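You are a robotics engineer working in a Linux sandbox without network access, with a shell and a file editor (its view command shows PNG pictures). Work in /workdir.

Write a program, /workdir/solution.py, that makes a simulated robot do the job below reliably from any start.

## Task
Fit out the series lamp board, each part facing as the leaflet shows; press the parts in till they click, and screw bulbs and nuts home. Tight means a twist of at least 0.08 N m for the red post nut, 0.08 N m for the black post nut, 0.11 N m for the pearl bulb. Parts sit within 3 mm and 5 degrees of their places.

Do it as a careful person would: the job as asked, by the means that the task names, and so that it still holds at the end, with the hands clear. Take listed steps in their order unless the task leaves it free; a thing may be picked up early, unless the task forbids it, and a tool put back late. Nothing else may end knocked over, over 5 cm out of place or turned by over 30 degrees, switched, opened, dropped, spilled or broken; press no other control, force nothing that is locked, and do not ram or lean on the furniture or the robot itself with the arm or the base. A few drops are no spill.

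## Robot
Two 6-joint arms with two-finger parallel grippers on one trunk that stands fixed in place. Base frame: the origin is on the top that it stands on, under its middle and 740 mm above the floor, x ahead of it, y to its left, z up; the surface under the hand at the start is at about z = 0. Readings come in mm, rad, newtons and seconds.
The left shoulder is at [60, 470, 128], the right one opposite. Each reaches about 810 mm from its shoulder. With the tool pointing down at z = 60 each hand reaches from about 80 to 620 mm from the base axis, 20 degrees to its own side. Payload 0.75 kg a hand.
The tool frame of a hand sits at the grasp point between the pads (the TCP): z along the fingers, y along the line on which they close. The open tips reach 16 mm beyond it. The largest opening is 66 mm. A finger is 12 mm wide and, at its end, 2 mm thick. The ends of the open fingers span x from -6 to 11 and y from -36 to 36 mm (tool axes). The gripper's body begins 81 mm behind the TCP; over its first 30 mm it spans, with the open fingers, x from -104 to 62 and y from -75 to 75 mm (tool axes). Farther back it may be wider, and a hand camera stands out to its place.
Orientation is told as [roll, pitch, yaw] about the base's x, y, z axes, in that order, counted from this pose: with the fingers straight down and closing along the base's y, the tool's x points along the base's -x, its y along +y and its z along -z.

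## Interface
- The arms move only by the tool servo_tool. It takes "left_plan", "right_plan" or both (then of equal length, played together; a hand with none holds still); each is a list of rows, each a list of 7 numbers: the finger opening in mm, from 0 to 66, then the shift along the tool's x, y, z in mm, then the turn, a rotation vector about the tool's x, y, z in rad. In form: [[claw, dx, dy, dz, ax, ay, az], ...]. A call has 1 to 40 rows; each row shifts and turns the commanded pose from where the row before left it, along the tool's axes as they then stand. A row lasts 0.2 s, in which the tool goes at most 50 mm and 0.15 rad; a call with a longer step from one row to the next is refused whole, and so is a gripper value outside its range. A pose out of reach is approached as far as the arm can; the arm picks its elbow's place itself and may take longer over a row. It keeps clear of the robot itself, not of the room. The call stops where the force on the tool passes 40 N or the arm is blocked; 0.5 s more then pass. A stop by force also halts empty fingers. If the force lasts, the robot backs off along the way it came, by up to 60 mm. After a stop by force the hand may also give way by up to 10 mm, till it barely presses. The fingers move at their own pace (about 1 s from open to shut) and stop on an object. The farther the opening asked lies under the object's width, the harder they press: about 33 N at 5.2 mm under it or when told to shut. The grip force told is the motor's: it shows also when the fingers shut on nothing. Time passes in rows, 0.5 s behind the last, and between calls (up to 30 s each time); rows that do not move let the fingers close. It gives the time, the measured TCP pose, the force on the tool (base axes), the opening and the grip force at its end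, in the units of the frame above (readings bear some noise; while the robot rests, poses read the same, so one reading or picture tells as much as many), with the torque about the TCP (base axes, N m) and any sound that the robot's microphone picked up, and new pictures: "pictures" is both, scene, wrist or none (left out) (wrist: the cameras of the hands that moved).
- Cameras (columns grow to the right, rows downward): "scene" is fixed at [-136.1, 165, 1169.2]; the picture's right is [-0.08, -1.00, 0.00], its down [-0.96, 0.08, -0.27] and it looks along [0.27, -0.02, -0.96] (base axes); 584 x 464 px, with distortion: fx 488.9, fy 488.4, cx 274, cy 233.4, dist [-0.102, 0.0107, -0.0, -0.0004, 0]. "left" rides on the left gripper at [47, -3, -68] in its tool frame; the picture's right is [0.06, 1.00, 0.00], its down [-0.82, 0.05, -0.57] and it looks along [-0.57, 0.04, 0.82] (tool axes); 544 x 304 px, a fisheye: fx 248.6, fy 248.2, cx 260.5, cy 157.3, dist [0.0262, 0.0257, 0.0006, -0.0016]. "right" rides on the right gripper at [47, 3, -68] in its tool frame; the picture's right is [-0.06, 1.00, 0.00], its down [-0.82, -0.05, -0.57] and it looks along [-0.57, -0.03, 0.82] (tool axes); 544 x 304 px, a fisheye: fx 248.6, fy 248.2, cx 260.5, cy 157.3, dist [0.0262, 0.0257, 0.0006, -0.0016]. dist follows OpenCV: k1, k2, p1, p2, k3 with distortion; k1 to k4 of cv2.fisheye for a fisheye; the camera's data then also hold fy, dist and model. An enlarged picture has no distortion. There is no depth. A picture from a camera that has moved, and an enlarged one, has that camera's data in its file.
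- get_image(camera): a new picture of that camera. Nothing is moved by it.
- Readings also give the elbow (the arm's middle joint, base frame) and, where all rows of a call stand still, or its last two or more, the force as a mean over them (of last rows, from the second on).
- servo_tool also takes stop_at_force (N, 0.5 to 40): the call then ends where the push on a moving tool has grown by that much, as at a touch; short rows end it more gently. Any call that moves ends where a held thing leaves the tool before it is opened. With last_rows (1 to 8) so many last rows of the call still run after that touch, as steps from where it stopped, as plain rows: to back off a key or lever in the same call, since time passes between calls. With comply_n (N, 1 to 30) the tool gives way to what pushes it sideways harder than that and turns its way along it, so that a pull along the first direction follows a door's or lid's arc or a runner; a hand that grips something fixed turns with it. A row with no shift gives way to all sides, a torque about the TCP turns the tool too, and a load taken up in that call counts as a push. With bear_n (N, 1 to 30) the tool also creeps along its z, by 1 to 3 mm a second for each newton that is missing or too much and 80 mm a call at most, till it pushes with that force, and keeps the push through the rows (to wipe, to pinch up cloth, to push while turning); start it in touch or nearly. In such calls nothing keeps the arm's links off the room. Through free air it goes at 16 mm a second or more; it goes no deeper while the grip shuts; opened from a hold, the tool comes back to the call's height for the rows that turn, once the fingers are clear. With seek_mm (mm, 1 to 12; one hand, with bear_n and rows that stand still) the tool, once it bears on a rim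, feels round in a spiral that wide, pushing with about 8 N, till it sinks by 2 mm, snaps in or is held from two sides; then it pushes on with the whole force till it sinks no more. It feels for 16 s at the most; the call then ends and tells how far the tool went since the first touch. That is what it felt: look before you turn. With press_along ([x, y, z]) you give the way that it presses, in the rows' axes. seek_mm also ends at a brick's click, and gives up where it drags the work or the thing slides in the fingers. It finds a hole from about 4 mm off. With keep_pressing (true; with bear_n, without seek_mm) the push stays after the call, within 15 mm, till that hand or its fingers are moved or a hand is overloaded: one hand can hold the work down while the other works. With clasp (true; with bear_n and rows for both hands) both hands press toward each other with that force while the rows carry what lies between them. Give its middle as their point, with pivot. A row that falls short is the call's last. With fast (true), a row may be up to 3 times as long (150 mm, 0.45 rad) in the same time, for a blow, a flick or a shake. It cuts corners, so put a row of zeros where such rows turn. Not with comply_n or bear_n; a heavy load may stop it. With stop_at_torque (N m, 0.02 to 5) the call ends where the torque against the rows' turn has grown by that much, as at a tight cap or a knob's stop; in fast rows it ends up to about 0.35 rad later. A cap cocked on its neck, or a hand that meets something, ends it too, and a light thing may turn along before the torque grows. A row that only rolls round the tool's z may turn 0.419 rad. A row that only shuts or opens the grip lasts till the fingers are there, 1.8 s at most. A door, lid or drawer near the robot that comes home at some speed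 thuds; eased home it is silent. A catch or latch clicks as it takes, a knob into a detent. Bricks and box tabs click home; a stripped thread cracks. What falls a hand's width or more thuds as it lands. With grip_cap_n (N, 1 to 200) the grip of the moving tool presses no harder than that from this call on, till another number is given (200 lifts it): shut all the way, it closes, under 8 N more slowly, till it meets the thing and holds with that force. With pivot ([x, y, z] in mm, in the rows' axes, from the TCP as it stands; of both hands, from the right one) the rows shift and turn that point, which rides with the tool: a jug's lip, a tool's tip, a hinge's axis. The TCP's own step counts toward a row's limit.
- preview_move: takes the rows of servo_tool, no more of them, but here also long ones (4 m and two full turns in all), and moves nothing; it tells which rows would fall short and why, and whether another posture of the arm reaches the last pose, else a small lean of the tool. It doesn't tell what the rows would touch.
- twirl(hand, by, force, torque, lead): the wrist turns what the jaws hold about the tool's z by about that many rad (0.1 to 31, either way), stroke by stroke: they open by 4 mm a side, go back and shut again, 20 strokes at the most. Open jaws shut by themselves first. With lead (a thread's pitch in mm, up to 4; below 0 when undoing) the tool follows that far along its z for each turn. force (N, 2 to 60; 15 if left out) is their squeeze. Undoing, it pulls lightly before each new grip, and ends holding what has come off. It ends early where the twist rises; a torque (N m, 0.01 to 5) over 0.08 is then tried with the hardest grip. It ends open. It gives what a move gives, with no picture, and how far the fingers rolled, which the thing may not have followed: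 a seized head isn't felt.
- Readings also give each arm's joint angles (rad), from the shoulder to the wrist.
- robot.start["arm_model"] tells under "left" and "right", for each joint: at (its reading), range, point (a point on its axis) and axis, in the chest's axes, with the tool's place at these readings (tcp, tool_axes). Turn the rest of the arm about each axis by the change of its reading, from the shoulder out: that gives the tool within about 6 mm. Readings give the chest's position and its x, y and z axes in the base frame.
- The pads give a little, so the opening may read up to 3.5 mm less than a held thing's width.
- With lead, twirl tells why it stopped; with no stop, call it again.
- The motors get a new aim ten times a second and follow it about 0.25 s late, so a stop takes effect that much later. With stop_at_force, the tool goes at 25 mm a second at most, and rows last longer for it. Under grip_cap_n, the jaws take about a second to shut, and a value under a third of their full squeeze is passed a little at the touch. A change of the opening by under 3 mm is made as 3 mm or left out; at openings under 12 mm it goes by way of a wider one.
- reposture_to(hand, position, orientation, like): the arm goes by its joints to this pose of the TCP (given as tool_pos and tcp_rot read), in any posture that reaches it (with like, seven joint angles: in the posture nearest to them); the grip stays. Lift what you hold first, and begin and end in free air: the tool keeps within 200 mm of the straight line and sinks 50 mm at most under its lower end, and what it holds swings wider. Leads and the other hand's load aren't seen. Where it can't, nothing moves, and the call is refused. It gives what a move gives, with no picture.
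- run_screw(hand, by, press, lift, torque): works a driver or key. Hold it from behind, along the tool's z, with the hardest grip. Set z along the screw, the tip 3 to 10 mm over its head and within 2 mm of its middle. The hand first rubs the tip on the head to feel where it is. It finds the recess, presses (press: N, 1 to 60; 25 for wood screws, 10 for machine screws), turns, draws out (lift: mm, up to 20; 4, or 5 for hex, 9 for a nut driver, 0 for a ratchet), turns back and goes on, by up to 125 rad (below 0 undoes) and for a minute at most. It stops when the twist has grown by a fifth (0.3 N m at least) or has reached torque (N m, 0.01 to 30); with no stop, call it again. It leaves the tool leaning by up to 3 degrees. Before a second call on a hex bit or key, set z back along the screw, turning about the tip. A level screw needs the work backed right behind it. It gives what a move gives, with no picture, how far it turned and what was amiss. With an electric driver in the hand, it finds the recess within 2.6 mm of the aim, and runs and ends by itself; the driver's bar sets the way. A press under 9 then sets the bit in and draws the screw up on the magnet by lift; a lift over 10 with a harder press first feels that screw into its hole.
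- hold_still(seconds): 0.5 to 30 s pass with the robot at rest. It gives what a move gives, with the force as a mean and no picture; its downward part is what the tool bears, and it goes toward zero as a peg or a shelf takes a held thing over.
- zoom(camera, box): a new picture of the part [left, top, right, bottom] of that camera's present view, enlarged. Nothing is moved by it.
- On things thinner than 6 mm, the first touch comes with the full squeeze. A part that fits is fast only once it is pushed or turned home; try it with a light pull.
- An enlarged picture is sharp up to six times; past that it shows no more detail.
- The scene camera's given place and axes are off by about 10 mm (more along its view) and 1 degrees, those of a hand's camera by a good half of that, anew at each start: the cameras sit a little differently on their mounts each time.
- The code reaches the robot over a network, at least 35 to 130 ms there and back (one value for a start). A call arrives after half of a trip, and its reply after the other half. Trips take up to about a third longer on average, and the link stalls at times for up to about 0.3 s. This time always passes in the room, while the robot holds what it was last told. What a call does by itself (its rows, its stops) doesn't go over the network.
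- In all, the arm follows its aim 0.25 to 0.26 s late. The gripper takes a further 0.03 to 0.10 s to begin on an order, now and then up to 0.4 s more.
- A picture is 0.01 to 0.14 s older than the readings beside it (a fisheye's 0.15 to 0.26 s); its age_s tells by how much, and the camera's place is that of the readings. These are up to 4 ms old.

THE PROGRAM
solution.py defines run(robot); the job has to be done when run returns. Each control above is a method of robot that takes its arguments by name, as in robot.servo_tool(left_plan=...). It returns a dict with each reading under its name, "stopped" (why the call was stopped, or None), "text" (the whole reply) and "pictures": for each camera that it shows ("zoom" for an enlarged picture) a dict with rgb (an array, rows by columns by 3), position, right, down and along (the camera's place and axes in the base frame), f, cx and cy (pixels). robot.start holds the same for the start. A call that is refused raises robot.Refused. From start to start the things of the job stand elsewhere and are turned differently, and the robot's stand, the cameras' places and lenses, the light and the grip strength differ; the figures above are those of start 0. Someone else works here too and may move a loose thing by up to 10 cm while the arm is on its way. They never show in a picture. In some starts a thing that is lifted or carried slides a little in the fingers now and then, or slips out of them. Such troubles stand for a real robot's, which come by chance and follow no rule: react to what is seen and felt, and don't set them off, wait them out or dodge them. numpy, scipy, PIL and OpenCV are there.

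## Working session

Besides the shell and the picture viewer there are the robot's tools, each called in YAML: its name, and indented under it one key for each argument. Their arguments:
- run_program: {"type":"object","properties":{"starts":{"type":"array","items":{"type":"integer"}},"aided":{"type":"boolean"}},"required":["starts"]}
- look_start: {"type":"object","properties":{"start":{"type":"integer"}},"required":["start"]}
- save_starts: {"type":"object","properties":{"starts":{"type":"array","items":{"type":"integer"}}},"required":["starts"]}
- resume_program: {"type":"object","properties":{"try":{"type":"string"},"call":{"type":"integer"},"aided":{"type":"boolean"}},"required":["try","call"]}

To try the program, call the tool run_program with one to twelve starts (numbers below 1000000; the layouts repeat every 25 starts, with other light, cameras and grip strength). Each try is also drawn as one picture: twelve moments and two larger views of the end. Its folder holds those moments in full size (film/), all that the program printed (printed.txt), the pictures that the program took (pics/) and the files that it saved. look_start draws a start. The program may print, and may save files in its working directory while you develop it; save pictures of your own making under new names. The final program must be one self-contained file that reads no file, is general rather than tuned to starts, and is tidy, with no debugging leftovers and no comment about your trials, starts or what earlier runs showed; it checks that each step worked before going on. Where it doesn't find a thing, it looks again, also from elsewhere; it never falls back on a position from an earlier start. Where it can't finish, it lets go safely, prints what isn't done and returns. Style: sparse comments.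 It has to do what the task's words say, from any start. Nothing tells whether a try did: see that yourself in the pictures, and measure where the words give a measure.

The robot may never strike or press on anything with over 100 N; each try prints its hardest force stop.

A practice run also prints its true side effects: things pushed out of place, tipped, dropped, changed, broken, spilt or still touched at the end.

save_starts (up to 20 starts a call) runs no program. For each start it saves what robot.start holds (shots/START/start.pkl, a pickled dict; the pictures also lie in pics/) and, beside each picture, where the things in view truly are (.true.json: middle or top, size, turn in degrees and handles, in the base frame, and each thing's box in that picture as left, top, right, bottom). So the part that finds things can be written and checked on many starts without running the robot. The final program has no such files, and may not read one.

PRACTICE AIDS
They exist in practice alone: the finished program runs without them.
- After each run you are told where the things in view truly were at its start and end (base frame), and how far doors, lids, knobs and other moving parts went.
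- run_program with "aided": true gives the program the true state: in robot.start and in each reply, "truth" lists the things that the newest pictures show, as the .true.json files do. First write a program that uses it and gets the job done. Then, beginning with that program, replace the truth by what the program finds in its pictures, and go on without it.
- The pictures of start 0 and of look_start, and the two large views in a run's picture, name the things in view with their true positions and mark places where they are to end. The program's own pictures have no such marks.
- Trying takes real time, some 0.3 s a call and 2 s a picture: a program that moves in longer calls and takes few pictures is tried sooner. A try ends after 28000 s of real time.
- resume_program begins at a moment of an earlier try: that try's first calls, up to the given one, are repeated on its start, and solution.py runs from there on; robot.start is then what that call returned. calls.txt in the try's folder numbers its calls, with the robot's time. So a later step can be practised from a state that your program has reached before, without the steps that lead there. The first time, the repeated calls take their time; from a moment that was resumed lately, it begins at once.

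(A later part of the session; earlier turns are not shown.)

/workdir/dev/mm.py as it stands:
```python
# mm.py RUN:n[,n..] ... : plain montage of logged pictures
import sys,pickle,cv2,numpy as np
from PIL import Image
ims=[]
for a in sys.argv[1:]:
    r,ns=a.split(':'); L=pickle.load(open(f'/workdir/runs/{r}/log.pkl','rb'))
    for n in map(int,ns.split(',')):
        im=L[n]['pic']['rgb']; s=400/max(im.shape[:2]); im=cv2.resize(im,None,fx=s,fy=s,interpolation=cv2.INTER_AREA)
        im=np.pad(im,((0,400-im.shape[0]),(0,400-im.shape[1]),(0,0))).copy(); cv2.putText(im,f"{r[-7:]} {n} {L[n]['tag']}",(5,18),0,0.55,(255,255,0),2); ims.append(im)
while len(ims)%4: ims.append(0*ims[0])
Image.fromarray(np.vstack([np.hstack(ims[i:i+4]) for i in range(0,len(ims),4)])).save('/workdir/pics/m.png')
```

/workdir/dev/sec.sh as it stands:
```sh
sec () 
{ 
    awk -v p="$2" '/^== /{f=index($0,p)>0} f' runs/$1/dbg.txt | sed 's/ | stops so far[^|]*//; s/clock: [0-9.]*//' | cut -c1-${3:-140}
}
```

```bash
cd /workdir && sed -n 150,325p src/k_job.py
```

```text
            self.calibrate(arm)
        self.has_bearings = self.room.board is not None

    # ---- the loose things

    def seek(self, kind):
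        self.sought, self.hints, self.sightings, self.mistaken, self.room.shunned = kind, [], [], [], []
        self.guesses = self.dead_ends = 0

    def surplus(self, kind):
        """How many more of a kind are known than there have to be."""
        known = [thing.kind for thing in self.room.things] + [kind for kind, _ in self.room.fitted]
        return known.count(kind) - max(len(kind.places), 1)

    def lacking(self, kinds):
        return [kind for kind in kinds if self.surplus(kind) < 0]

    @property
    def missing(self):
        return self.sought is not None and self.surplus(self.sought) < 0

    def trusted(self, least):
        """The things seen plainly; while a part is missing, it may pass for one of a kind that is too numerous."""
        return [thing for thing in self.room.things
                if thing.quality > least and not (self.missing and self.surplus(thing.kind) > 0)]

    def note(self, thing):
        """Of two sightings at one spot the better is kept."""
        room = self.room
        dbg("    seen", thing.kind.name, thing.quality, thing.T[:3, 3], yaw_of(thing.T) * 57.3, "tilt", np.degrees(np.arccos(min(thing.T[2, 2], 1))))
        rivals = [other for other in room.things if norm((other.middle - thing.middle)[:2]) < 22]
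        better = self.trusted(thing.quality) if thing.kind is self.sought else room.things
        if not any(other.quality >= thing.quality and other in better for other in rivals):
            room.things = [other for other in room.things if other not in rivals] + [thing]

    def levels(self, eye, view):
        """A picture's colours as multiples of the table's, which is taken to look as before where it is hidden."""
        hidden = covered(view, [(self.room.shape, inv(eye.camera) @ self.room.board)])
        eye.table = table_colour(view, eye.camera, hidden, eye.table)
        return levels(view, eye.table, hidden)

    def note_things(self, eye, view):
        """Notes the new things in a picture, and hints of where the part sought may lie."""
        room, camera, others = self.room, eye.camera, self.fixed_shapes(eye)
        keep("scan", view, cam=eye.camera, eye=eye.name, board=room.board, leaflet=room.leaflet,
             op=getattr(eye, "opening", 0), mount=eye.calibration.mount() if eye is not self.scene else None,
             things=[(t.kind.name, t.T, t.quality) for t in room.things], fitted=[(k.name, p) for k, p in room.fitted])
        level = self.levels(eye, view)
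        for thing in find_things(view, camera, level, others, self.trusted(0.68)):
            if thing.quality > 0.52 and room.is_table(thing.middle):
                self.note(thing)
        if self.missing:
            hints = find_fallen(view, camera, level, others, self.trusted(0.6), self.sought)
            dbg("    hints", eye.name, [(round(t.quality, 2), t.middle.round().tolist()) for t in hints])
            hints = [hint for hint in hints if room.is_table(hint.middle)]
            self.hints, self.sightings = self.hints + hints, self.sightings + hints

    def scan(self, eye, spot, radius):
        """Looks round a spot of the table; gives the cells of the table that need no further look."""
        view = eye.look(around(spot, radius))
        self.note_things(eye, view)
        pixels = view.project(apply(inv(eye.camera), CELLS))
        clear = ~covered(view, self.fixed_shapes(eye))
        if eye is self.scene:
            clear &= (np.abs(self.levels(eye, view) - 0.98) < 0.2).all(2)
        clear = cv2.erode(clear.astype(np.uint8), np.ones((9, 9) if eye is self.scene else (41, 41)))
        return view.inside(pixels, 30) & (view.pick(clear, pixels) > 0)

    def scan_by_hand(self, spot, turned=0.0, height=370.0):
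        """Looks at a spot from high up and aslant, since dark things glare when seen from straight above."""
        arm = min(self.arms, key=lambda arm: norm(arm.shoulder[:2] - spot[:2]) - 40 * (arm is self.working))
        foot, over = arm.shoulder * (1, 1, 0), height - spot[2]
        swings = turned + np.array([0, 0.7, -0.7, 1.4, -1.4, 2.0, -2.0]) if abs(turned) < 1 else (turned, -turned / 2)
        for swing in swings:
            yaw = bearing(spot - foot) + np.clip(swing, -2.2, 2.2)
            eye = apply(flat(*spot[:2], yaw), (-0.32 * over, 0, 0))
            if norm(eye - foot) > 190 and norm(eye) > 210 and eye[0] > 0:
                break
        eye = foot + unit(eye - foot) * np.clip(norm(eye - foot), 190, 560 - 0.43 * height)
        eye[0] = max(eye[0], np.sqrt(max(210 ** 2 - eye[1] ** 2, 0)))
        for z in height + np.arange(0, 200, 25):
            T = gaze(eye + z * UP, spot, yaw, arm.calibration.mount())
            if gap(apply(arm.within_reach(T), hand_points(66.0)), self.room.blocks() + self.room.own_blocks()) > 20:
                break
        arm.claw = 66.0
        self.travel(arm, T)
        return self.scan(arm, spot, 0.5 * over - 15 * (over < 220))

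    def accept(self, hint):
        self.note(Thing(hint.kind, levelled(hint.T, 0.0) if hint.standing else hint.T))

    def examine(self, hint):
        """Looks closely where the part sought seems to lie; it has to be plain, or the same from two sides."""
        seen = []
        for k, turned in enumerate((0.0, 1.3, -1.3)):
            earlier = list(self.hints)
            self.scan_by_hand(hint.middle, turned, hint.floor + 190 + 0.4 * hint.kind.size[0])
            near = [new for new in self.hints[len(earlier):] if norm(new.middle - hint.middle) < 40]
            self.hints = earlier + [new for new in self.hints[len(earlier):] if new.quality > 0.55 and new not in near]
            if not self.missing or (k and not seen and not near):
                break
            if near:
                hint = max(near, key=lambda new: new.quality)
                same = [old for old in seen
                        if norm(old.middle - hint.middle) < 8 and abs(old.T[:3, 2] @ hint.T[:3, 2]) > 0.9]
                if hint.quality > 0.68 or same:
                    return self.accept(max(same + [hint], key=lambda thing: thing.quality))
                seen.append(hint)
        self.mistaken.append(hint.middle)

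    def follow_hints(self, least, count):
        for _ in range(count):
            self.hints = [hint for hint in self.hints if all(norm(hint.middle - spot) > 18 for spot in self.mistaken)]
            self.hints.sort(key=lambda hint: hint.quality)
            if self.missing and self.hints and self.hints[-1].quality > least:
                self.examine(self.hints.pop())
        if not self.missing:
            self.hints, self.sightings = [], []

    def guess(self):
        """Takes the part sought to lie where it has seemed to lie again and again."""
        def votes(hint):
            return sum(other.quality for other in self.sightings if norm(other.middle - hint.middle) < 12)

        blocks = self.room.blocks() + self.room.own_blocks()
        likely = [hint for hint in self.sightings
                  if hint.quality > 0.5 and votes(hint) > 1.3 and gap(hint.middle[None], blocks) > 2]
        if self.missing and likely and self.guesses < 3:
            best = max(likely, key=lambda hint: votes(hint) + 2 * hint.quality)
            dbg("  GUESS", best.middle, best.quality, votes(best))
            self.guesses += 1
            self.accept(best)

    def search(self, spot, heights=(270.0, 400.0)):
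        """Looks for the part that has gone astray: round a spot first, then on the board and all over the table."""
        for middle, height in [(spot, height) for height in heights] + [(self.room.board[:3, 3], 400.0)]:
            self.follow_hints(0.5, 2)
            if self.missing:
                self.scan_by_hand(middle * (1, 1, 0), height=height)
        self.follow_hints(0.3, 3)
        if self.missing:
            self.survey([self.sought])

    def survey(self, kinds, turned=0.0):
        """Searches the table for these kinds: from afar, then with a hand wherever the view was blocked.

        With the hands `turned`, it's a second search: by hand alone, and trusting no kind of which too many are known.
        """
        self.make_way(None)
        if turned:
            self.mistaken = []
            self.room.things = [thing for thing in self.room.things if self.surplus(thing.kind) <= 0]
        cells = CELLS.reshape(-1, 3)
        unseen = np.min([block.distance(cells) for block in self.room.blocks() + self.room.own_blocks()], 0) > 12
        unseen &= np.min([np.linalg.norm(cells - arm.shoulder, axis=1) for arm in self.arms], 0) < 660
        unseen = unseen.reshape(CELLS.shape[:2])
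        for x in (120, 460):
            for y in (-470, -160, 160, 470):
                if self.lacking(kinds) and not turned:
                    unseen &= ~self.scan(self.scene, (x, y, 0), 200)
        for thing in self.room.things:
            unseen &= thing.block().distance(cells).reshape(unseen.shape) > 20
        for _ in range(20):
            self.follow_hints(0.5, 2)
            dbg("  lacking", [k.name for k in self.lacking(kinds)], unseen.sum())
            if not (self.lacking(kinds) and unseen.any()):
                break
            crowd = ndimage.gaussian_filter(unseen.astype(float), 3.0, mode="constant") * unseen
            spot = cells[crowd.argmax()]
            unseen &= ~self.scan_by_hand(spot, turned) & (np.linalg.norm(CELLS - spot, axis=2) > 45)
        self.follow_hints(0.3, 6)
        self.guess()
```

```bash
cd /workdir && . dev/sec.sh; sec 041_start7 "fuse carrier (-60" 150 | grep -v "lower\|settled\|lacking\|\[\]" | sed -n 28,70p; grep "runs/041_start7" -r /dev/null; python3 dev/mm.py 041_start7:109,111,142,143; cat dev/t62.py
```

```text
    hints right [(0.66, [502.0, -10.0, 14.0])]
  GUESS [501.25 -10.36  14.35] 0.68 5.16
    seen fuse carrier 1.00 [501.25 -10.36  28.7 ] 126.15 tilt 180.00
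  SETBACK the hand doesn't get down to it 
  route right rescue [160. -20.] 575.29 lean -0.30 w 36 d 4.00 at [501.25 -10.36] 126.15 end tilt 180.00 0.30
    near 178 0.52 [-0.29  0.21 -0.91  1.64 -0.1   0.04]
    grip 44.50 36 32.60
    held 179 0.58 0.58 [ 0.44  0.18  0.78  0.1  -0.97  0.27]
    down [159.56 -19.55  28.56] -0.34 179.23
        look 180
        look 181
    hints scene [(0.82, [162.0, -20.0, 14.0])]
    hints scene [(0.82, [162.0, -20.0, 14.0])]
    hints left [(0.35, [92.0, 338.0, 9.0])]
    hints right [(0.35, [123.0, -375.0, 24.0])]
    hints left [(0.34, [-30.0, 391.0, 9.0])]
  DEFEAT too many pictures
# t62.py RUN KIND n n ...: hints of each picture drawn
exec(open('/workdir/dev/t60.py').read().split("if __name__")[0])
def drawn(S,things,tag,size=400,crop=None):
    v,cam,lev,o=S; im=cv2.resize(v.rgb,None,fx=2,fy=2)
    for t in things:
        T=inv(cam)@t.T; l=Outline(v,t.kind.whole,T,o)
        if len(l):
            l.place(v,T)
            for u in l.uv: cv2.circle(im,tuple(((u+0.5)*2).astype(int)),1,(255,0,255),-1)
    if crop is not None:
        c=v.project(apply(inv(cam),crop))*2; h=int(110*v.f[0]/norm(cam[:3,3]-crop)); im=cv2.getRectSubPix(im,(2*h,2*h),tuple(map(float,c)))
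    im=cv2.resize(im,(size,size),interpolation=cv2.INTER_AREA); cv2.putText(im,tag+' '+' '.join('%.2f'%t.quality for t in things),(5,18),0,0.55,(255,255,0),2); return im
def sheet(ims,n=4):
    while len(ims)%n: ims.append(0*ims[0])
    Image.fromarray(np.vstack([np.hstack(ims[i:i+n]) for i in range(0,len(ims),n)])).save('/workdir/pics/m.png')
def sights(run,ns):
    L=log(run); C=pickle.load(open(f'/workdir/runs/{run}/check.pkl','rb')); sh=[a.shoulder for a in rev(run,min(C)).arms]
    return [(n,sight_of(L[n],sh),[Thing(NK[k],T,q) for k,T,q in L[n]['things'] if q>0.6]) for n in ns]
if __name__=='__main__':
    ims=[]
    for a in sys.argv[1:]:
        run,name,ns,*c=a.split(':'); crop=np.array(eval(c[0]),float) if c else None
        for n,S,known in sights(run,map(int,ns.split(','))):
            hs=find_fallen(*S,known,NK[name]); ims.append(drawn(S,hs,str(n),crop=crop))
    sheet(ims)
```

View /workdir/pics/m.png

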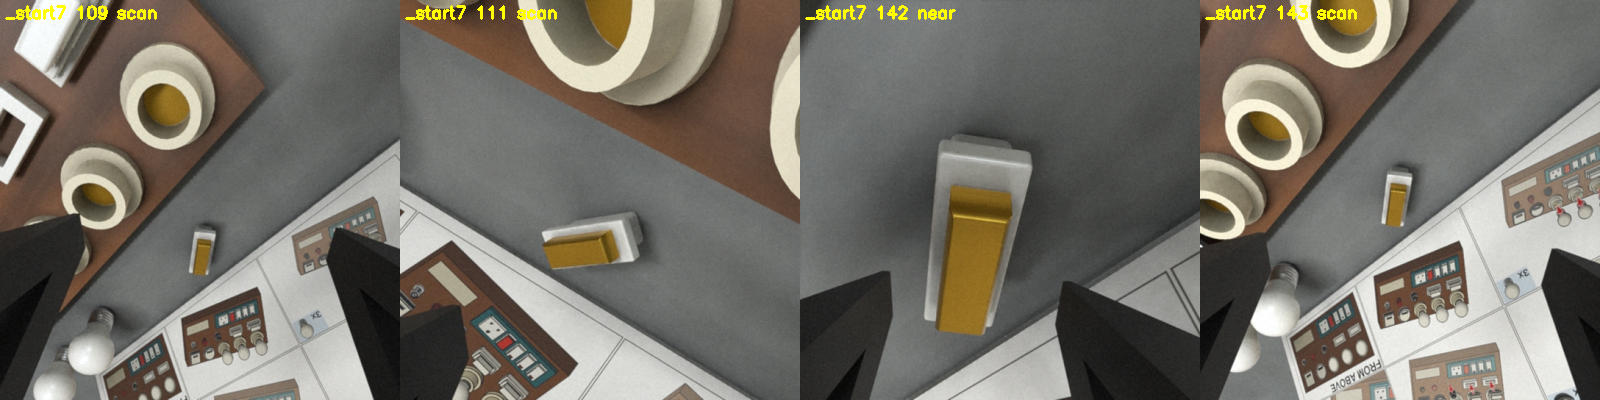

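```bash
cd /workdir && sed -n 1,260p src/i_detect.py
```

```text
# ---------------------------------------------------------------- finding things in a picture

TABLE = np.array([[-70.0, -610.0], [680.0, 610.0]])


def on_plane(view, camera, uv, z=0.0):
    """Where the pixels' rays meet the level z; far away for rays that miss it."""
    rays = view.rays(uv) @ camera[:3, :3].T
    return camera[:3, 3] + rays * ((z - camera[2, 3]) / np.minimum(rays[:, 2], -1e-3))[:, None]


def from_above(view, camera, z, cell):
    """The picture laid out on the level z over the table: its colours, which cells are in view, and their places."""
    x, y = np.meshgrid(*(np.arange(a, b, cell) for a, b in TABLE.T), indexing="ij")
    places = np.stack([x, y, np.full_like(x, z)], -1)
    P = apply(inv(camera), places)
    uv = view.project(P)
    return view.sample(uv), view.inside(uv) & (P[..., 2] > 0.3 * np.linalg.norm(P, axis=-1)), places


def table_colour(view, camera, hidden=None, usual=PALETTE[MATERIAL["table"]]):
    colours, seen, places = from_above(view, camera, 0.0, 8.0)
    if hidden is not None:
        seen[seen] = ~view.pick(hidden, view.project(apply(inv(camera), places[seen])))
    colours = colours[seen]
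    grey = colours[(colours.max(1) < 1.45 * colours.min(1)) & (colours.mean(1) > 55) & (colours.mean(1) < 200)]
    return np.median(grey, 0) if len(grey) > 20 else usual


def find_board(view, camera, shape, others=()):
    """The board's fit in the camera's axes, sought all over the table by the colour of its wood."""
    cell = 5.0
    colours, seen, places = from_above(view, camera, TOP, cell)
    r, g, b = np.moveaxis(colours / table_colour(view, camera), -1, 0)
    wood = seen & (r > 1.25 * g) & (r > 1.4 * b) & (r < 2.6 * g)
    bare = seen & (np.abs(np.log((r + 0.01) / (b + 0.01))) < 0.15) & (g > 0.7) & (g < 1.3)
    votes = wood.astype(np.float32) - bare
    grid = np.stack(np.meshgrid(*[np.arange(-42, 43) * cell] * 2, indexing="ij"), -1)
    best = (0.0, np.eye(4))
    for yaw in np.arange(0, np.pi, np.pi / 60):
        inside = (np.abs(grid @ turn((0, 0, yaw))[:2, :2]) < (180, 100)).all(-1)
        total = cv2.filter2D(votes, -1, inside.astype(np.float32), borderType=cv2.BORDER_CONSTANT)
        k = np.unravel_index(total.argmax(), total.shape)
        if total[k] > best[0]:
            best = (total[k], flat(*places[k][:2], yaw))
    guesses = [inv(camera) @ best[1] @ flat(0, 0, yaw) for yaw in (0, np.pi)]
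    reach = 45 * view.f[0] / max(norm(guesses[0][:3, 3]), 100)
    fits = [find_pose(view, shape, T, np.array([30, 30, 20, 0.03, 0.03, 0.08]), reach, others, about=(0, 0, TOP))
            for T in guesses]
    return max(fits, key=lambda fit: fit.score)


def find_leaflet(view, camera):
    """The leaflet's pose by the white of its lower and side margins, and how plainly they show."""
    light = (view.image / table_colour(view, camera)).min(2)
    lean = twist([0, 0, 0, 0, np.pi / 6, 0])
    along, up = np.linspace(-200, 200, 25), np.linspace(10, 200, 12)
    border = [((y, 4), (y, -10)) for y in along] + [((s * 206, z), (s * 220, z)) for z in up for s in (1, -1)]
    border = apply(lean, np.pad(np.array(border), ((0, 0), (0, 0), (1, 0))))
    x, y = np.meshgrid(np.arange(380, 680, 5.0), np.arange(-330, 330, 5.0))
    spots = np.c_[x.ravel(), y.ravel(), np.zeros(x.size)]
    best = (0.0, None)
    for yaw in np.linspace(-0.08, 0.08, 5):
        uv = view.project(apply(inv(camera), spots[:, None, None] + border @ turn((0, 0, yaw)).T))
        inner, outer = np.moveaxis(view.pick(light, uv), -1, 0)
        score = (np.clip((inner - outer) / 0.3, -0.3, 1) * (inner > 1.25) * view.inside(uv).all(-1)).mean(1)
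        if score.max() > best[0]:
            best = (float(score.max()), flat(*spots[score.argmax(), :2], yaw))
    return best


HUE_OF = {"white": "light", "cream": "light", "black": "dark", "bore": "dark", "red": "red", "teal": "teal",
          "beech": "yellow"}
LOOKS = {**HUE_OF, "pit": "dark", "well": "dark"}


def levels(view, table, hidden):
    """The picture's colours as multiples of the table's nearby."""
    level = view.image / table
    mean = level.mean(2)
    bare = (level.max(2) < 1.2 * level.min(2)) & (mean > 0.65) & (mean < 1.25) & ~hidden
    small = cv2.resize(np.dstack([mean * bare, bare]).astype(np.float32), (32, 32), interpolation=cv2.INTER_AREA)
    small = cv2.GaussianBlur(small, (0, 0), 2.5)
    return level / cv2.resize((small[..., 0] + 0.02) / (small[..., 1] + 0.02), tuple(view.size))[..., None]


def hues(level, lax=0.0):
    """Masks of the parts' colours; lax ones allow for glare and shade."""
    r, g, b = np.moveaxis(level, -1, 0)
    return {"light": (level.min(-1) > 1.22 - 0.22 * lax) & (r < 1.3 * g),
            "dark": (level.max(-1) < 0.66 + 0.34 * lax) & ((g < 1.35 * r) & (r < 1.5 * g) | (lax > 0)),
            "red": (r > (1.9 - 0.72 * lax) * g) & (r > 0.6 - 0.3 * lax),
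            "teal": np.minimum(g, b) > (1.3 - 0.15 * lax) * r,
            "yellow": (g > 1.3 * b) & (r > 1.08 * g) & (r < 1.5 * g)}


def likeness(view, level, kind, T, others, cells=72):
    """How well a thing's colours show where the pose T puts them, and nowhere round about."""
    uv = view.project(apply(T, kind.shape.points))
    if view.inside(uv, 0).mean() < 0.85:
        return 0.0
    pad = 0.2 * np.ptp(uv, axis=0).min()
    grid = np.stack(np.meshgrid(*np.linspace(uv.min(0) - pad, uv.max(0) + pad, cells).T), -1).reshape(-1, 2)
    rays = view.rays(grid)
    depth, material, normal = kind.shape.cast(inv(T)[:3, 3], rays @ T[:3, :3])
    lit = (normal @ (view.told[2, :3] @ T[:3, :3]) > 0.5) & (normal @ T[2, :3] < -0.3)
    plain = view.inside(grid, 0)
    for other, To in others:
        plain &= other.cast(inv(To)[:3, 3], rays @ To[:3, :3])[0] >= depth
    if plain[material >= 0].sum() < 0.6 * (material >= 0).sum():
        return 0.0
    colours = view.pick(level, grid)
    masks, shares = hues(colours, 1.0), []
    masks["dark"] |= colours.max(1) < 0.75 * np.percentile(colours.max(1), 90)
    for name, hue in HUE_OF.items():
        own = ndimage.binary_erosion((material == MATERIAL[name]).reshape(cells, -1)).ravel()
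        own &= plain & lit
        if own.sum() >= 3:
            stains = hues(colours)["dark"][own].mean() if name == "white" else 0.0
            shares.append(masks[hue][own].mean() - 4 * stains)
    outside = plain & ~ndimage.binary_dilation((material >= 0).reshape(cells, -1), iterations=2).ravel()
    spill = hues(colours, -0.6 * (kind.hue == "dark"))[kind.hue][outside].sum() / max((material >= 0).sum(), 1)
    return float(np.clip(min(shares, default=0.0) / 0.8, 0, 1) * np.exp(-3 * spill))


def covered(view, others, hue=None):
    """The pixels that known shapes take up; of a shape that bears, only its solids of the given hue count."""
    mask = np.zeros(view.rgb.shape[:2], np.uint8)
    for shape, T in others:
        for solid in shape.solids:
            P = apply(T, solid.rings.reshape(-1, 3))
            if P[:, 2].min() > 5 and not (hue and shape.bears and LOOKS.get(solid.material) != hue):
                cv2.fillConvexPoly(mask, cv2.convexHull(np.clip(view.project(P), -1e4, 1e4).astype(np.int32)), 1)
    return mask > 0


def blots(view, camera, mask, grain=2):
    """The patches of a mask that may be things: their area, middle pixel and direction."""
    mask = cv2.morphologyEx(mask.astype(np.uint8), cv2.MORPH_OPEN, np.ones((grain, grain)))
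    for contour in cv2.findContours(mask, cv2.RETR_EXTERNAL, cv2.CHAIN_APPROX_NONE)[0]:
        hull = cv2.convexHull(contour)
        middle, size, angle = cv2.minAreaRect(on_plane(view, camera, hull, 15.0)[:, :2].astype(np.float32))
        if len(contour) > 20 and (TABLE[0] < middle).all() and (middle < TABLE[1]).all() and min(size) > 9:
            yaw = np.radians(angle) + (np.pi / 2 if size[1] > size[0] else 0)
            yield cv2.contourArea(hull), view.project(apply(inv(camera), np.r_[middle, 15.0])), yaw


def explained(view, camera, things, pixel):
    return view.pick(covered(view, [(thing.kind.shape, inv(camera) @ thing.T) for thing in things]), pixel)


def area_seen(view, kind, T):
    return cv2.contourArea(cv2.convexHull(view.project(apply(T, kind.shape.points[::3])).astype(np.float32)))


def rank_guesses(view, camera, guesses, reach, whole=False):
    """Guesses (kind, pose in the room) with the shift that lays each best on the picture's edges, the best first."""
    ranked = []
    for kind, P in guesses:
        T = inv(camera) @ P
        line = Outline(view, kind.whole if whole else kind.shape, T, (), "wood" if P[2, 3] > TOP - 1 else "table", 70)
        if len(line) >= 20:
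            span = max(reach * view.f[0] / norm(T[:3, 3]), 4)
            shifts, grain = likely_shifts(view, line, T, span, 1 if guesses[1:] else 3)
            ranked += [(score, kind, T, line, pixels, grain) for score, pixels in shifts]
    return sorted(ranked, key=lambda entry: -entry[0])


def identify(view, camera, level, others, guesses, reach=12.0):
    """The thing that best explains the picture, out of guesses (kind, pose in the room) up to `reach` mm off."""

    def spread(kind):
        return np.array([reach, reach, 5, 0.02, 0.02, 0.15 if kind.period else 0.001])

    def judge(kind, start, prior, pixels):
        fit = fit_pose(view, kind.shape, start, spread(kind), pixels, prior, others, about=kind.middle)
        like = likeness(view, level, kind, fit.T, others) if fit.score > 0.3 else 0.0
        grounded = np.exp(-0.5 * (max(abs((camera @ fit.T)[2, 3]) - 8, 0) / 10) ** 2)
        return Thing(kind, camera @ fit.T, fit.score * (0.2 + 0.8 * like) * grounded, fit)

    ranked, tried, best = rank_guesses(view, camera, guesses, reach), [], None
    for score, kind, T, line, pixels, grain in ranked:
        tried.append(kind)
        if tried.count(kind) <= 3 and score > 0.7 * ranked[0][0]:
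            thing = judge(kind, shifted(view, line, T, pixels, spread(kind), kind.middle), T, 3.0 * grain + 2)
            first = thing.T
            for yaw in kind.lookalike_turns() if tried.count(kind) == 1 and thing.fit.score > 0.4 else ():
                turned = inv(camera) @ first @ flat(0, 0, yaw)
                thing = max(thing, judge(kind, turned, turned, 4.0), key=lambda thing: thing.quality)
            if best is None or thing.quality > best.quality:
                best = thing
    return best


def find_things(view, camera, level, others, known):
    """The things standing on the table in a picture, but for those already known there."""
    free, found = ~covered(view, others), []
    patches = [(*blot, hue) for hue, mask in hues(level).items() for blot in blots(view, camera, mask & free)]
    for area, pixel, yaw, hue in sorted(patches, key=lambda patch: -patch[0]):
        if explained(view, camera, known + found, pixel):
            continue
        guesses = []
        for kind in KINDS:
            x, y, _ = on_plane(view, camera, pixel, 0.7 * kind.size[2])[0]
            if kind.hue == hue and 0.3 < area / area_seen(view, kind, inv(camera) @ flat(x, y, yaw)) < 2.2:
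                guesses += [(kind, flat(x, y, yaw + a)) for a in kind.yaws(np.pi if kind.size[0] > 100 else np.pi / 12)]
        thing = identify(view, camera, level, others, guesses)
        if thing and thing.quality > 0.4:
            x, y, _ = on_plane(view, camera, view.project(apply(inv(camera), thing.middle)), thing.kind.middle[2])[0]
            found.append(Thing(thing.kind, flat(x, y, yaw_of(thing.T)), thing.quality))
    return found


def floor_at(view, camera, others, pixel):
    """The level of the table, or of the shape that would bear a thing seen at this pixel."""
    for shape, T in others:
        *half, top = shape.solids[0].rings[-1, 0]
        over = apply(inv(camera @ T), on_plane(view, camera, pixel, top + 10)[0])
        if shape.bears and (np.abs(over[:2]) < np.add(half, 2)).all():
            return top
    return 0.0


def laid_flat(kind, P):
    """The pose P with the nearest face of the thing level, or None if it lies aslant."""
    up, level = P[2, :3], -kind.rests[(kind.rests @ P[2, :3]).argmin()]
    if up @ level > 0.98 and kind.rocked(up, level) < 12:
        return P @ pose(kind.middle, turn(np.cross(level, up))) @ pose(-kind.middle)


def find_fallen(view, camera, level, others, known, kind):
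    """The things of a kind that lie any way up in a picture: on the table, the board or the rack."""
    grain = max(2, round(3 * view.f[0] / camera[2, 3]))
    others = others + [(thing.kind.shape, inv(camera) @ thing.T) for thing in known]
    patches, found = [], []
    for hue in {kind.hue, HUE_OF.get(kind.shape.solids[0].material, kind.hue)}:
        free = ~ndimage.binary_dilation(covered(view, others, hue), iterations=max(grain // 2, 1))
        patches += blots(view, camera, hues(level)[hue] & free, grain)
    for area, pixel, _ in sorted(patches, key=lambda patch: -patch[0])[:8]:
        floor = floor_at(view, camera, others, pixel)
        x, y, _ = on_plane(view, camera, pixel, floor + 0.6 * kind.size.min())[0]
        share = area / area_seen(view, kind, inv(camera) @ flat(x, y, 0, floor))
        if explained(view, camera, found, pixel) or not 0.15 < share < 6:
            continue
        guesses = [(kind, kind.lying(rot, x, y, floor)) for rot in kind.falls()]
        spread, things = np.array([10, 10, 10, 0.25, 0.25, 0.25]), []
        for _, _, T, line, pixels, coarse in rank_guesses(view, camera, guesses, 0.3 * kind.size.max() + 4, True)[:20]:
            start = shifted(view, line, T, pixels, spread * [1, 1, 1, 0.1, 0.1, 0.1], kind.middle)
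            fit = fit_pose(view, kind.whole, start, spread, 3.0 * coarse + 2, T, others, about=kind.middle)
            if fit.score > 0.3:
                quality = fit.score * (0.2 + 0.8 * likeness(view, level, kind, fit.T, others))
                P = laid_flat(kind, camera @ fit.T)
                things.append(Thing(kind, camera @ fit.T, 0.8 * quality) if P is None else Thing(kind, P, quality))
        thing = max(things, key=lambda thing: thing.quality, default=None)
        if thing and thing.quality > 0.3:
            ray, high = thing.middle - camera[:3, 3], kind.lowest(thing.T) - floor
            if abs(high) < 6 or not floor:
                thing.T = shift(*-ray * high / ray[2]) @ thing.T
            found.append(thing)
    return found
```

```bash
cd /workdir && sed -n 1,300p src/l_work.py | grep -v "^\s*dbg(\|^\s*keep("
```

```text
# ---------------------------------------------------------------- the job

# How a part may have slid along the fingers and tilted between them.
SLIPS = ((0, 0), (5, 0), (5, 0.17), (5, -0.17), (0, 0.17), (0, -0.17), (10, 0), (-10, 0))


class Load:
    """A part in a hand, with its pose H in the tool's axes."""

    def __init__(self, kind, route, H):
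        self.kind, self.route, self.H = kind, route, H
        self.arm, self.grasp = route.arm, route.grasp
        self.width, self.tries, self.origin, self.place = self.arm.opening, 0, self.T, None
        self.shape = kind.whole if route.purpose == "rescue" else kind.shape

    @property
    def T(self):
        return self.arm.tool @ self.H

    @property
    def points(self):
        return apply(self.H, np.r_[self.kind.whole.points, self.kind.vertices][::8])

    @property
    def aim(self):
        """The point of the tool that has to be placed, and the turn that may remain."""
        return self.H[:3, 3], min(0.018, 1.2 / self.kind.size[0])

    @property
    def slid(self):
        off = self.grasp.T @ self.H
        return off[2, 3] < -3 or norm(off[:2, 3]) > 4 or tilt_of(off) > 0.07

    @property
    def lost(self):
        return self.arm.opening < self.width - max(5.0, 0.2 * self.width)


class Fitter(Scout):
    """Picks the parts up and fits them to the board."""

    def __init__(self, robot):
        super().__init__(robot)
        self.undone = {}

    # ---- choosing

    def offers(self, things, place):
        """The ways to bring one of the things nearer to its place, each with that thing; the best come first."""
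        room = self.room
        things = [thing for thing in things if not thing.standing] or things
        if things[0].standing:
            endings = room.endings(things[0].kind, place)
            if not endings:
                return
            offers = [(thing, route) for thing in things for route in room.direct_routes(thing, endings)[:6]]
            offers.sort(key=lambda offer: offer[1].cost)
            while offers and offers[0][1].cost < endings[0].cost + 110:
                yield offers.pop(0)
            for thing in things:
                offers += [(thing, route) for route in room.relay_routes(thing, endings)[:6]]
                offers.sort(key=lambda offer: offer[1].cost + 60 * (offer[1].purpose == "relay"))
                while offers:
                    yield offers.pop(0)
        for least, thing in product((-1.5, -6.0), things):
            yield from ((thing, route) for route in room.rescue_routes(thing, least))

    def choose(self, kind, place):
        """The part to take next for a place, and the way to carry it."""
        room = self.room
        for turned in (0.0, 0.9, -0.9):
            if not any(thing.kind is kind for thing in room.things):
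                self.survey([kind], turned)
        left = sum((kind, spot) not in room.fitted for spot in kind.places)
        things = sorted((thing for thing in room.things if thing.kind is kind), key=lambda thing: -thing.quality)[:left]
        if not things:
            raise Defeat("it is nowhere to be seen")
        for thing, route in self.offers(things, place):
            arm, T = route.arm, thing.T @ route.grasp.T
            near_self = gap(apply(T, hand_points(route.grasp.opening)), room.own_blocks(), 32.0) < 32
            self.make_way(arm)
            if not near_self or arm.can_go(shift(z=160) @ T, arm.raised(T, 50), T):
                    "w", route.grasp.width, "d", route.grasp.depth, "at", thing.T[:2, 3], yaw_of(thing.T) * 57.3,
                    "end tilt", np.degrees(np.arccos(min(route.goal[2, 2], 1))), tilt_of(route.goal @ route.grasp.T))
                return thing, route
        room.things = [thing for thing in room.things if thing.kind is not kind]
        self.dead_ends += 1
        raise (Setback if self.dead_ends < 4 else Defeat)("there is no way to bring it to its place")

    # ---- picking up

    def recognise(self, arm, thing):
        """Looks from above whether a thing is still about where it was, and what stands round it."""
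        view = arm.look(around(thing.middle, 40 + thing.kind.size.max() / 2))
        seen = identify(view, arm.camera, self.levels(arm, view), self.fixed_shapes(arm), [(thing.kind, thing.T)], 16)
        n = keep("part", view, kind=thing.kind.name, cam=arm.camera, P=thing.T, T=seen and seen.fit.T, op=arm.opening,
                 mount=arm.calibration.mount(), board=self.room.board, leaflet=self.room.leaflet)
        if seen and seen.fit.score > 0.55 and thing.kind.rocked(seen.T[2, :3]) > 18:
            thing.T, thing.quality = seen.T, 1.0
            raise Setback("it lies aslant")
        glaring = seen and thing.kind.hue == "dark" and seen.fit.score > 0.42
        if not (seen and (seen.quality > 0.3 or glaring) and abs(seen.T[2, 3]) < 10):
            self.room.things.remove(thing)
            self.note_things(arm, view)
            self.search(thing.middle, (400.0,))
            raise Setback("it isn't where it was")
        thing.T, thing.quality = levelled(seen.T, 0.0), 1.0
        self.note_things(arm, view)
        return levelled(seen.T)

    def home_in(self, thing, route):
        """Brings the open hand just over a thing; gives its pose as the hand sees it from there."""
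        room, arm, grasp, kind = self.room, route.arm, route.grasp, thing.kind
        P, usual = thing.T, route.purpose != "rescue"
        over = apply(P, kind.whole.points)[:, 2].max() - apply(P @ grasp.T, TIP)[2]
        arm.claw = grasp.opening
        if usual:
            length = np.ptp(apply(inv(grasp.T), kind.corners)[:, 0])
            self.travel(arm, arm.raised(P @ grasp.T, over + 40 + 0.3 * length) @ shift(x=max(0.0, length / 2 - 20)))
            P = self.recognise(arm, thing)
            cost = room.rate(arm, thing.T @ grasp.T, grasp.opening, room.blocks(thing), room.own_blocks(), least=1.0)
            if cost == np.inf:
                raise Setback("it needs another grasp")
            arm.move(arm.raised(P @ grasp.T, over + 10), rest=2)
            shape, spread = kind.shape, [2, 2, 3, 0.005, 0.005, 0.04 if kind.period else 0.001]
        else:
            self.travel(arm, (arm.raised if arm.near_foot(P @ grasp.T) else backed_off)(P @ grasp.T, over + 14))
            shape, spread = kind.whole, [3, 3, 3, 0.03, 0.03, 0.03]
        view = arm.look(apply(P, kind.middle + (kind.corners - kind.middle) * (1.15 if usual else 1.5)))
        fit = find_pose(view, shape, inv(arm.camera) @ P, np.array(spread), (0.04 if usual else 0.08) * view.f[0],
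                        self.fixed_shapes(arm), None if kind is BULB else "table", kind.middle)
        n = keep("near", view, kind=kind.name, cam=arm.camera, P=P, T=fit.T, op=arm.opening, mount=arm.calibration.mount())
        if fit.score < (0.3 if usual else 0.22):
            raise Setback("it has been moved")
        seen = arm.camera @ fit.T
        return levelled(seen) if usual else shift(*apply(seen, kind.middle) - thing.middle) @ P

    def pick(self, thing, route):
        arm, grasp, kind = route.arm, route.grasp, thing.kind
        P = self.home_in(thing, route)
        for rise in (0.0, 2.5):
            T = shift(z=rise) @ P @ grasp.T
            arm.move(T, 12.0)
            if norm(arm.settle(T, 0.9, 1.2, 3)) > 6:
                raise Setback("the hand doesn't get down to it")
            H = inv(arm.tool) @ P
            arm.grip(0)
            excess = arm.opening - grasp.width
            if -4 - 0.25 * max(grasp.depth, 8) < excess < (11 if route.purpose == "rescue" else 1.2):
                break
            arm.grip(max(grasp.opening, arm.opening + 8))
            if rise or not 0 < excess < 12:
                raise Setback("the fingers didn't close on it squarely")
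        H[1, 3] -= (H @ grasp.T)[1, 3]
        self.room.things.remove(thing)
        self.load = Load(kind, route, H)

    def fetch(self, kind, place):
        """Picks up a part; a grasp that fails is liked less, and a fallen part that eludes it is doubted."""
        room, (thing, route) = self.room, self.choose(kind, place)
        try:
            self.pick(thing, route)
        except Setback:
            route.grasp.cost += 20
            if route.purpose == "rescue":
                room.shunned.append(thing.T @ route.grasp.T)
                room.things.remove(thing)
                if len(room.shunned) % 3:
                    self.hints.append(thing)
                else:
                    self.mistaken.append(thing.middle)
                self.search(thing.middle)
            raise

    # ---- carrying

    def carry(self, goal):
        """Takes the load to a pose; tells whether it can be seen how it lies in the fingers."""
        load = self.load
        load.tries += 1
        self.travel(load.arm, goal @ inv(load.H))
        return self.sight_load()

    def sight_load(self):
        load, arm, kind = self.load, self.load.arm, self.load.kind
        if load.lost:
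            raise Setback("it has slipped out")
        view, mount = arm.look(apply(load.T, kind.corners * 1.25)), arm.calibration.mount()
        pinch, others, yaw = pose(TIP - 5 * UP), self.fixed_shapes(arm), 0.04 if kind.period else 0.001
        about, prior = (inv(load.H) @ pinch)[:3, 3], inv(mount) @ load.H
        fit = find_pose(view, load.shape, prior, np.array([1.5, 1.5, 1.5, 0.007, 0.007, yaw]), 0.04 * view.f[0],
                        others, None, about)
        first = fit.score
        for k, (slide, tilt) in enumerate(SLIPS):
            if k == 0 or fit.score < 0.5:
                guess = inv(mount) @ pinch @ twist([0, 0, slide, 0, tilt, 0]) @ inv(pinch) @ load.H
                other = find_pose(view, load.shape, guess, np.array([2.5, 2.5, 3, 0.04, 0.04, yaw]), 0.07 * view.f[0],
                                  others, None, about)
                fit = other if other.score > fit.score + 0.04 else fit
        n = keep("held", view, kind=kind.name, cam=arm.camera, H=load.H, T=fit.T, op=arm.opening, mount=mount,
                 board=self.room.board, fitted=[(k.name, p) for k, p in self.room.fitted])
        if fit.score > 0.3:
            load.H = mount @ fit.T
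        return fit.score > 0.3

    def release(self, play=10.0):
        load, arm = self.load, self.load.arm
        if arm.claw < load.width:
            arm.relax()
            arm.grip(load.width + play)

    def let_go(self, play=10.0):
        arm = self.load.arm
        self.release(play)
        self.load = None
        arm.move(arm.raised(arm.tool, 40), 15.0)

    def put_down(self, goal):
        load, arm, kind = self.load, self.load.arm, self.load.kind
        self.carry(shift(z=25) @ goal)
        T = goal @ inv(load.H)
        if stoop(T) == np.inf or arm.stretch(T) > FULL_STRETCH:
            T = goal @ load.grasp.T
        T = shift(z=-kind.lowest(T @ load.H)) @ T
        arm.move(shift(z=9) @ T, 8.0)
        arm.lower(shift(z=1) @ T, 9, apply(load.H, kind.middle))
        P = load.T
        dbg_look(arm)
        self.let_go(24)
        dbg_look(arm)
        if load.route.purpose == "rescue":
            self.search(apply(P, kind.middle), (215.0, 400.0))
        else:
            self.room.things.append(Thing(kind, levelled(P, 0.0)))

    def put_aside(self):
        """Stands the load on the nearest free spot that suits the hand, or else where it was taken from."""
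        room, load, arm = self.room, self.load, self.load.arm
        blocks, own, opening = room.blocks(), room.own_blocks(), min(66, round(load.width) + 10)
        for spot in room.free_spots(Thing(load.kind, load.T), [arm])[:80]:
            goals = [load.kind.lying(turn(UP * yaw) @ load.route.goal[:3, :3], *spot, 0) for yaw in HOURS]
            goals = [Q for Q in goals if gap(apply(Q, load.kind.shape.points[::6]), blocks + own, 15.0) >= 15]
            costs = [room.rate(arm, Q @ inv(load.H), opening, blocks, own, -9, 8) for Q in goals]
            if min(costs, default=np.inf) < 40:
                return self.put_down(goals[np.argmin(costs)])
        self.put_down(load.origin)

    # ---- fitting

    def local_board(self, arm):
        """The board's pose as this hand sees it from where it is."""
        room = self.room
        fit, about = self.sight_board(arm, 16, [4, 4, 4, 0.015, 0.015, 0.02])
        if fit.score < (0.5 if self.load.tries == 1 else 0.33):
            self.follow_board()
            raise Setback("the board isn't where it was")
        seen = arm.camera @ fit.T
        drift = untwist(inv(room.board @ pose(about)) @ seen @ pose(about))
        if norm(drift[:2]) > 2.5 or abs(drift[5]) > 0.012:
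            room.board = room.board @ pose(about) @ flat(*drift[[0, 1, 5]]) @ pose(-about)
        return seen

    def resight(self, site):
        """The load's place as the hand sees it now, since the board may have given way."""
        arm = self.load.arm
        fit, _ = self.sight_board(arm, 16, [4, 4, 4, 0.015, 0.015, 0.02])
        return arm.camera @ fit.T @ self.load.place if fit.score > 0.45 else site

    def offer(self, place):
        """Brings the load just over its place; gives the place's pose as the hand sees it."""
        load, arm, kind = self.load, self.load.arm, self.load.kind
        cost, goal = self.room.rate_place(arm, kind, place, inv(load.grasp.T), load.grasp.width)
        if cost == np.inf:
            load.tries = np.inf
            raise Setback("this grasp doesn't suit its place any more")
        local = flat(*place, yaw_of(inv(self.room.board) @ goal))
        if not self.carry(self.room.board @ local @ shift(z=kind.entry + 18)):
            raise Setback("it can't be seen how it lies in the fingers")
        load.place = local
        site = self.local_board(arm) @ local
        T = site @ shift(z=kind.entry + kind.hover) @ inv(load.H)
        arm.move(shift(z=7) @ T, 8.0)
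        arm.lower(T, 0, *load.aim)
        arm.settle(T, 0.7, 2.5, 3, *load.aim)
        return site

    def height_at(self, site):
        return (inv(site) @ self.load.T)[2, 3]

    def yaw_at(self, site):
        return yaw_of(inv(site) @ self.load.T)
```

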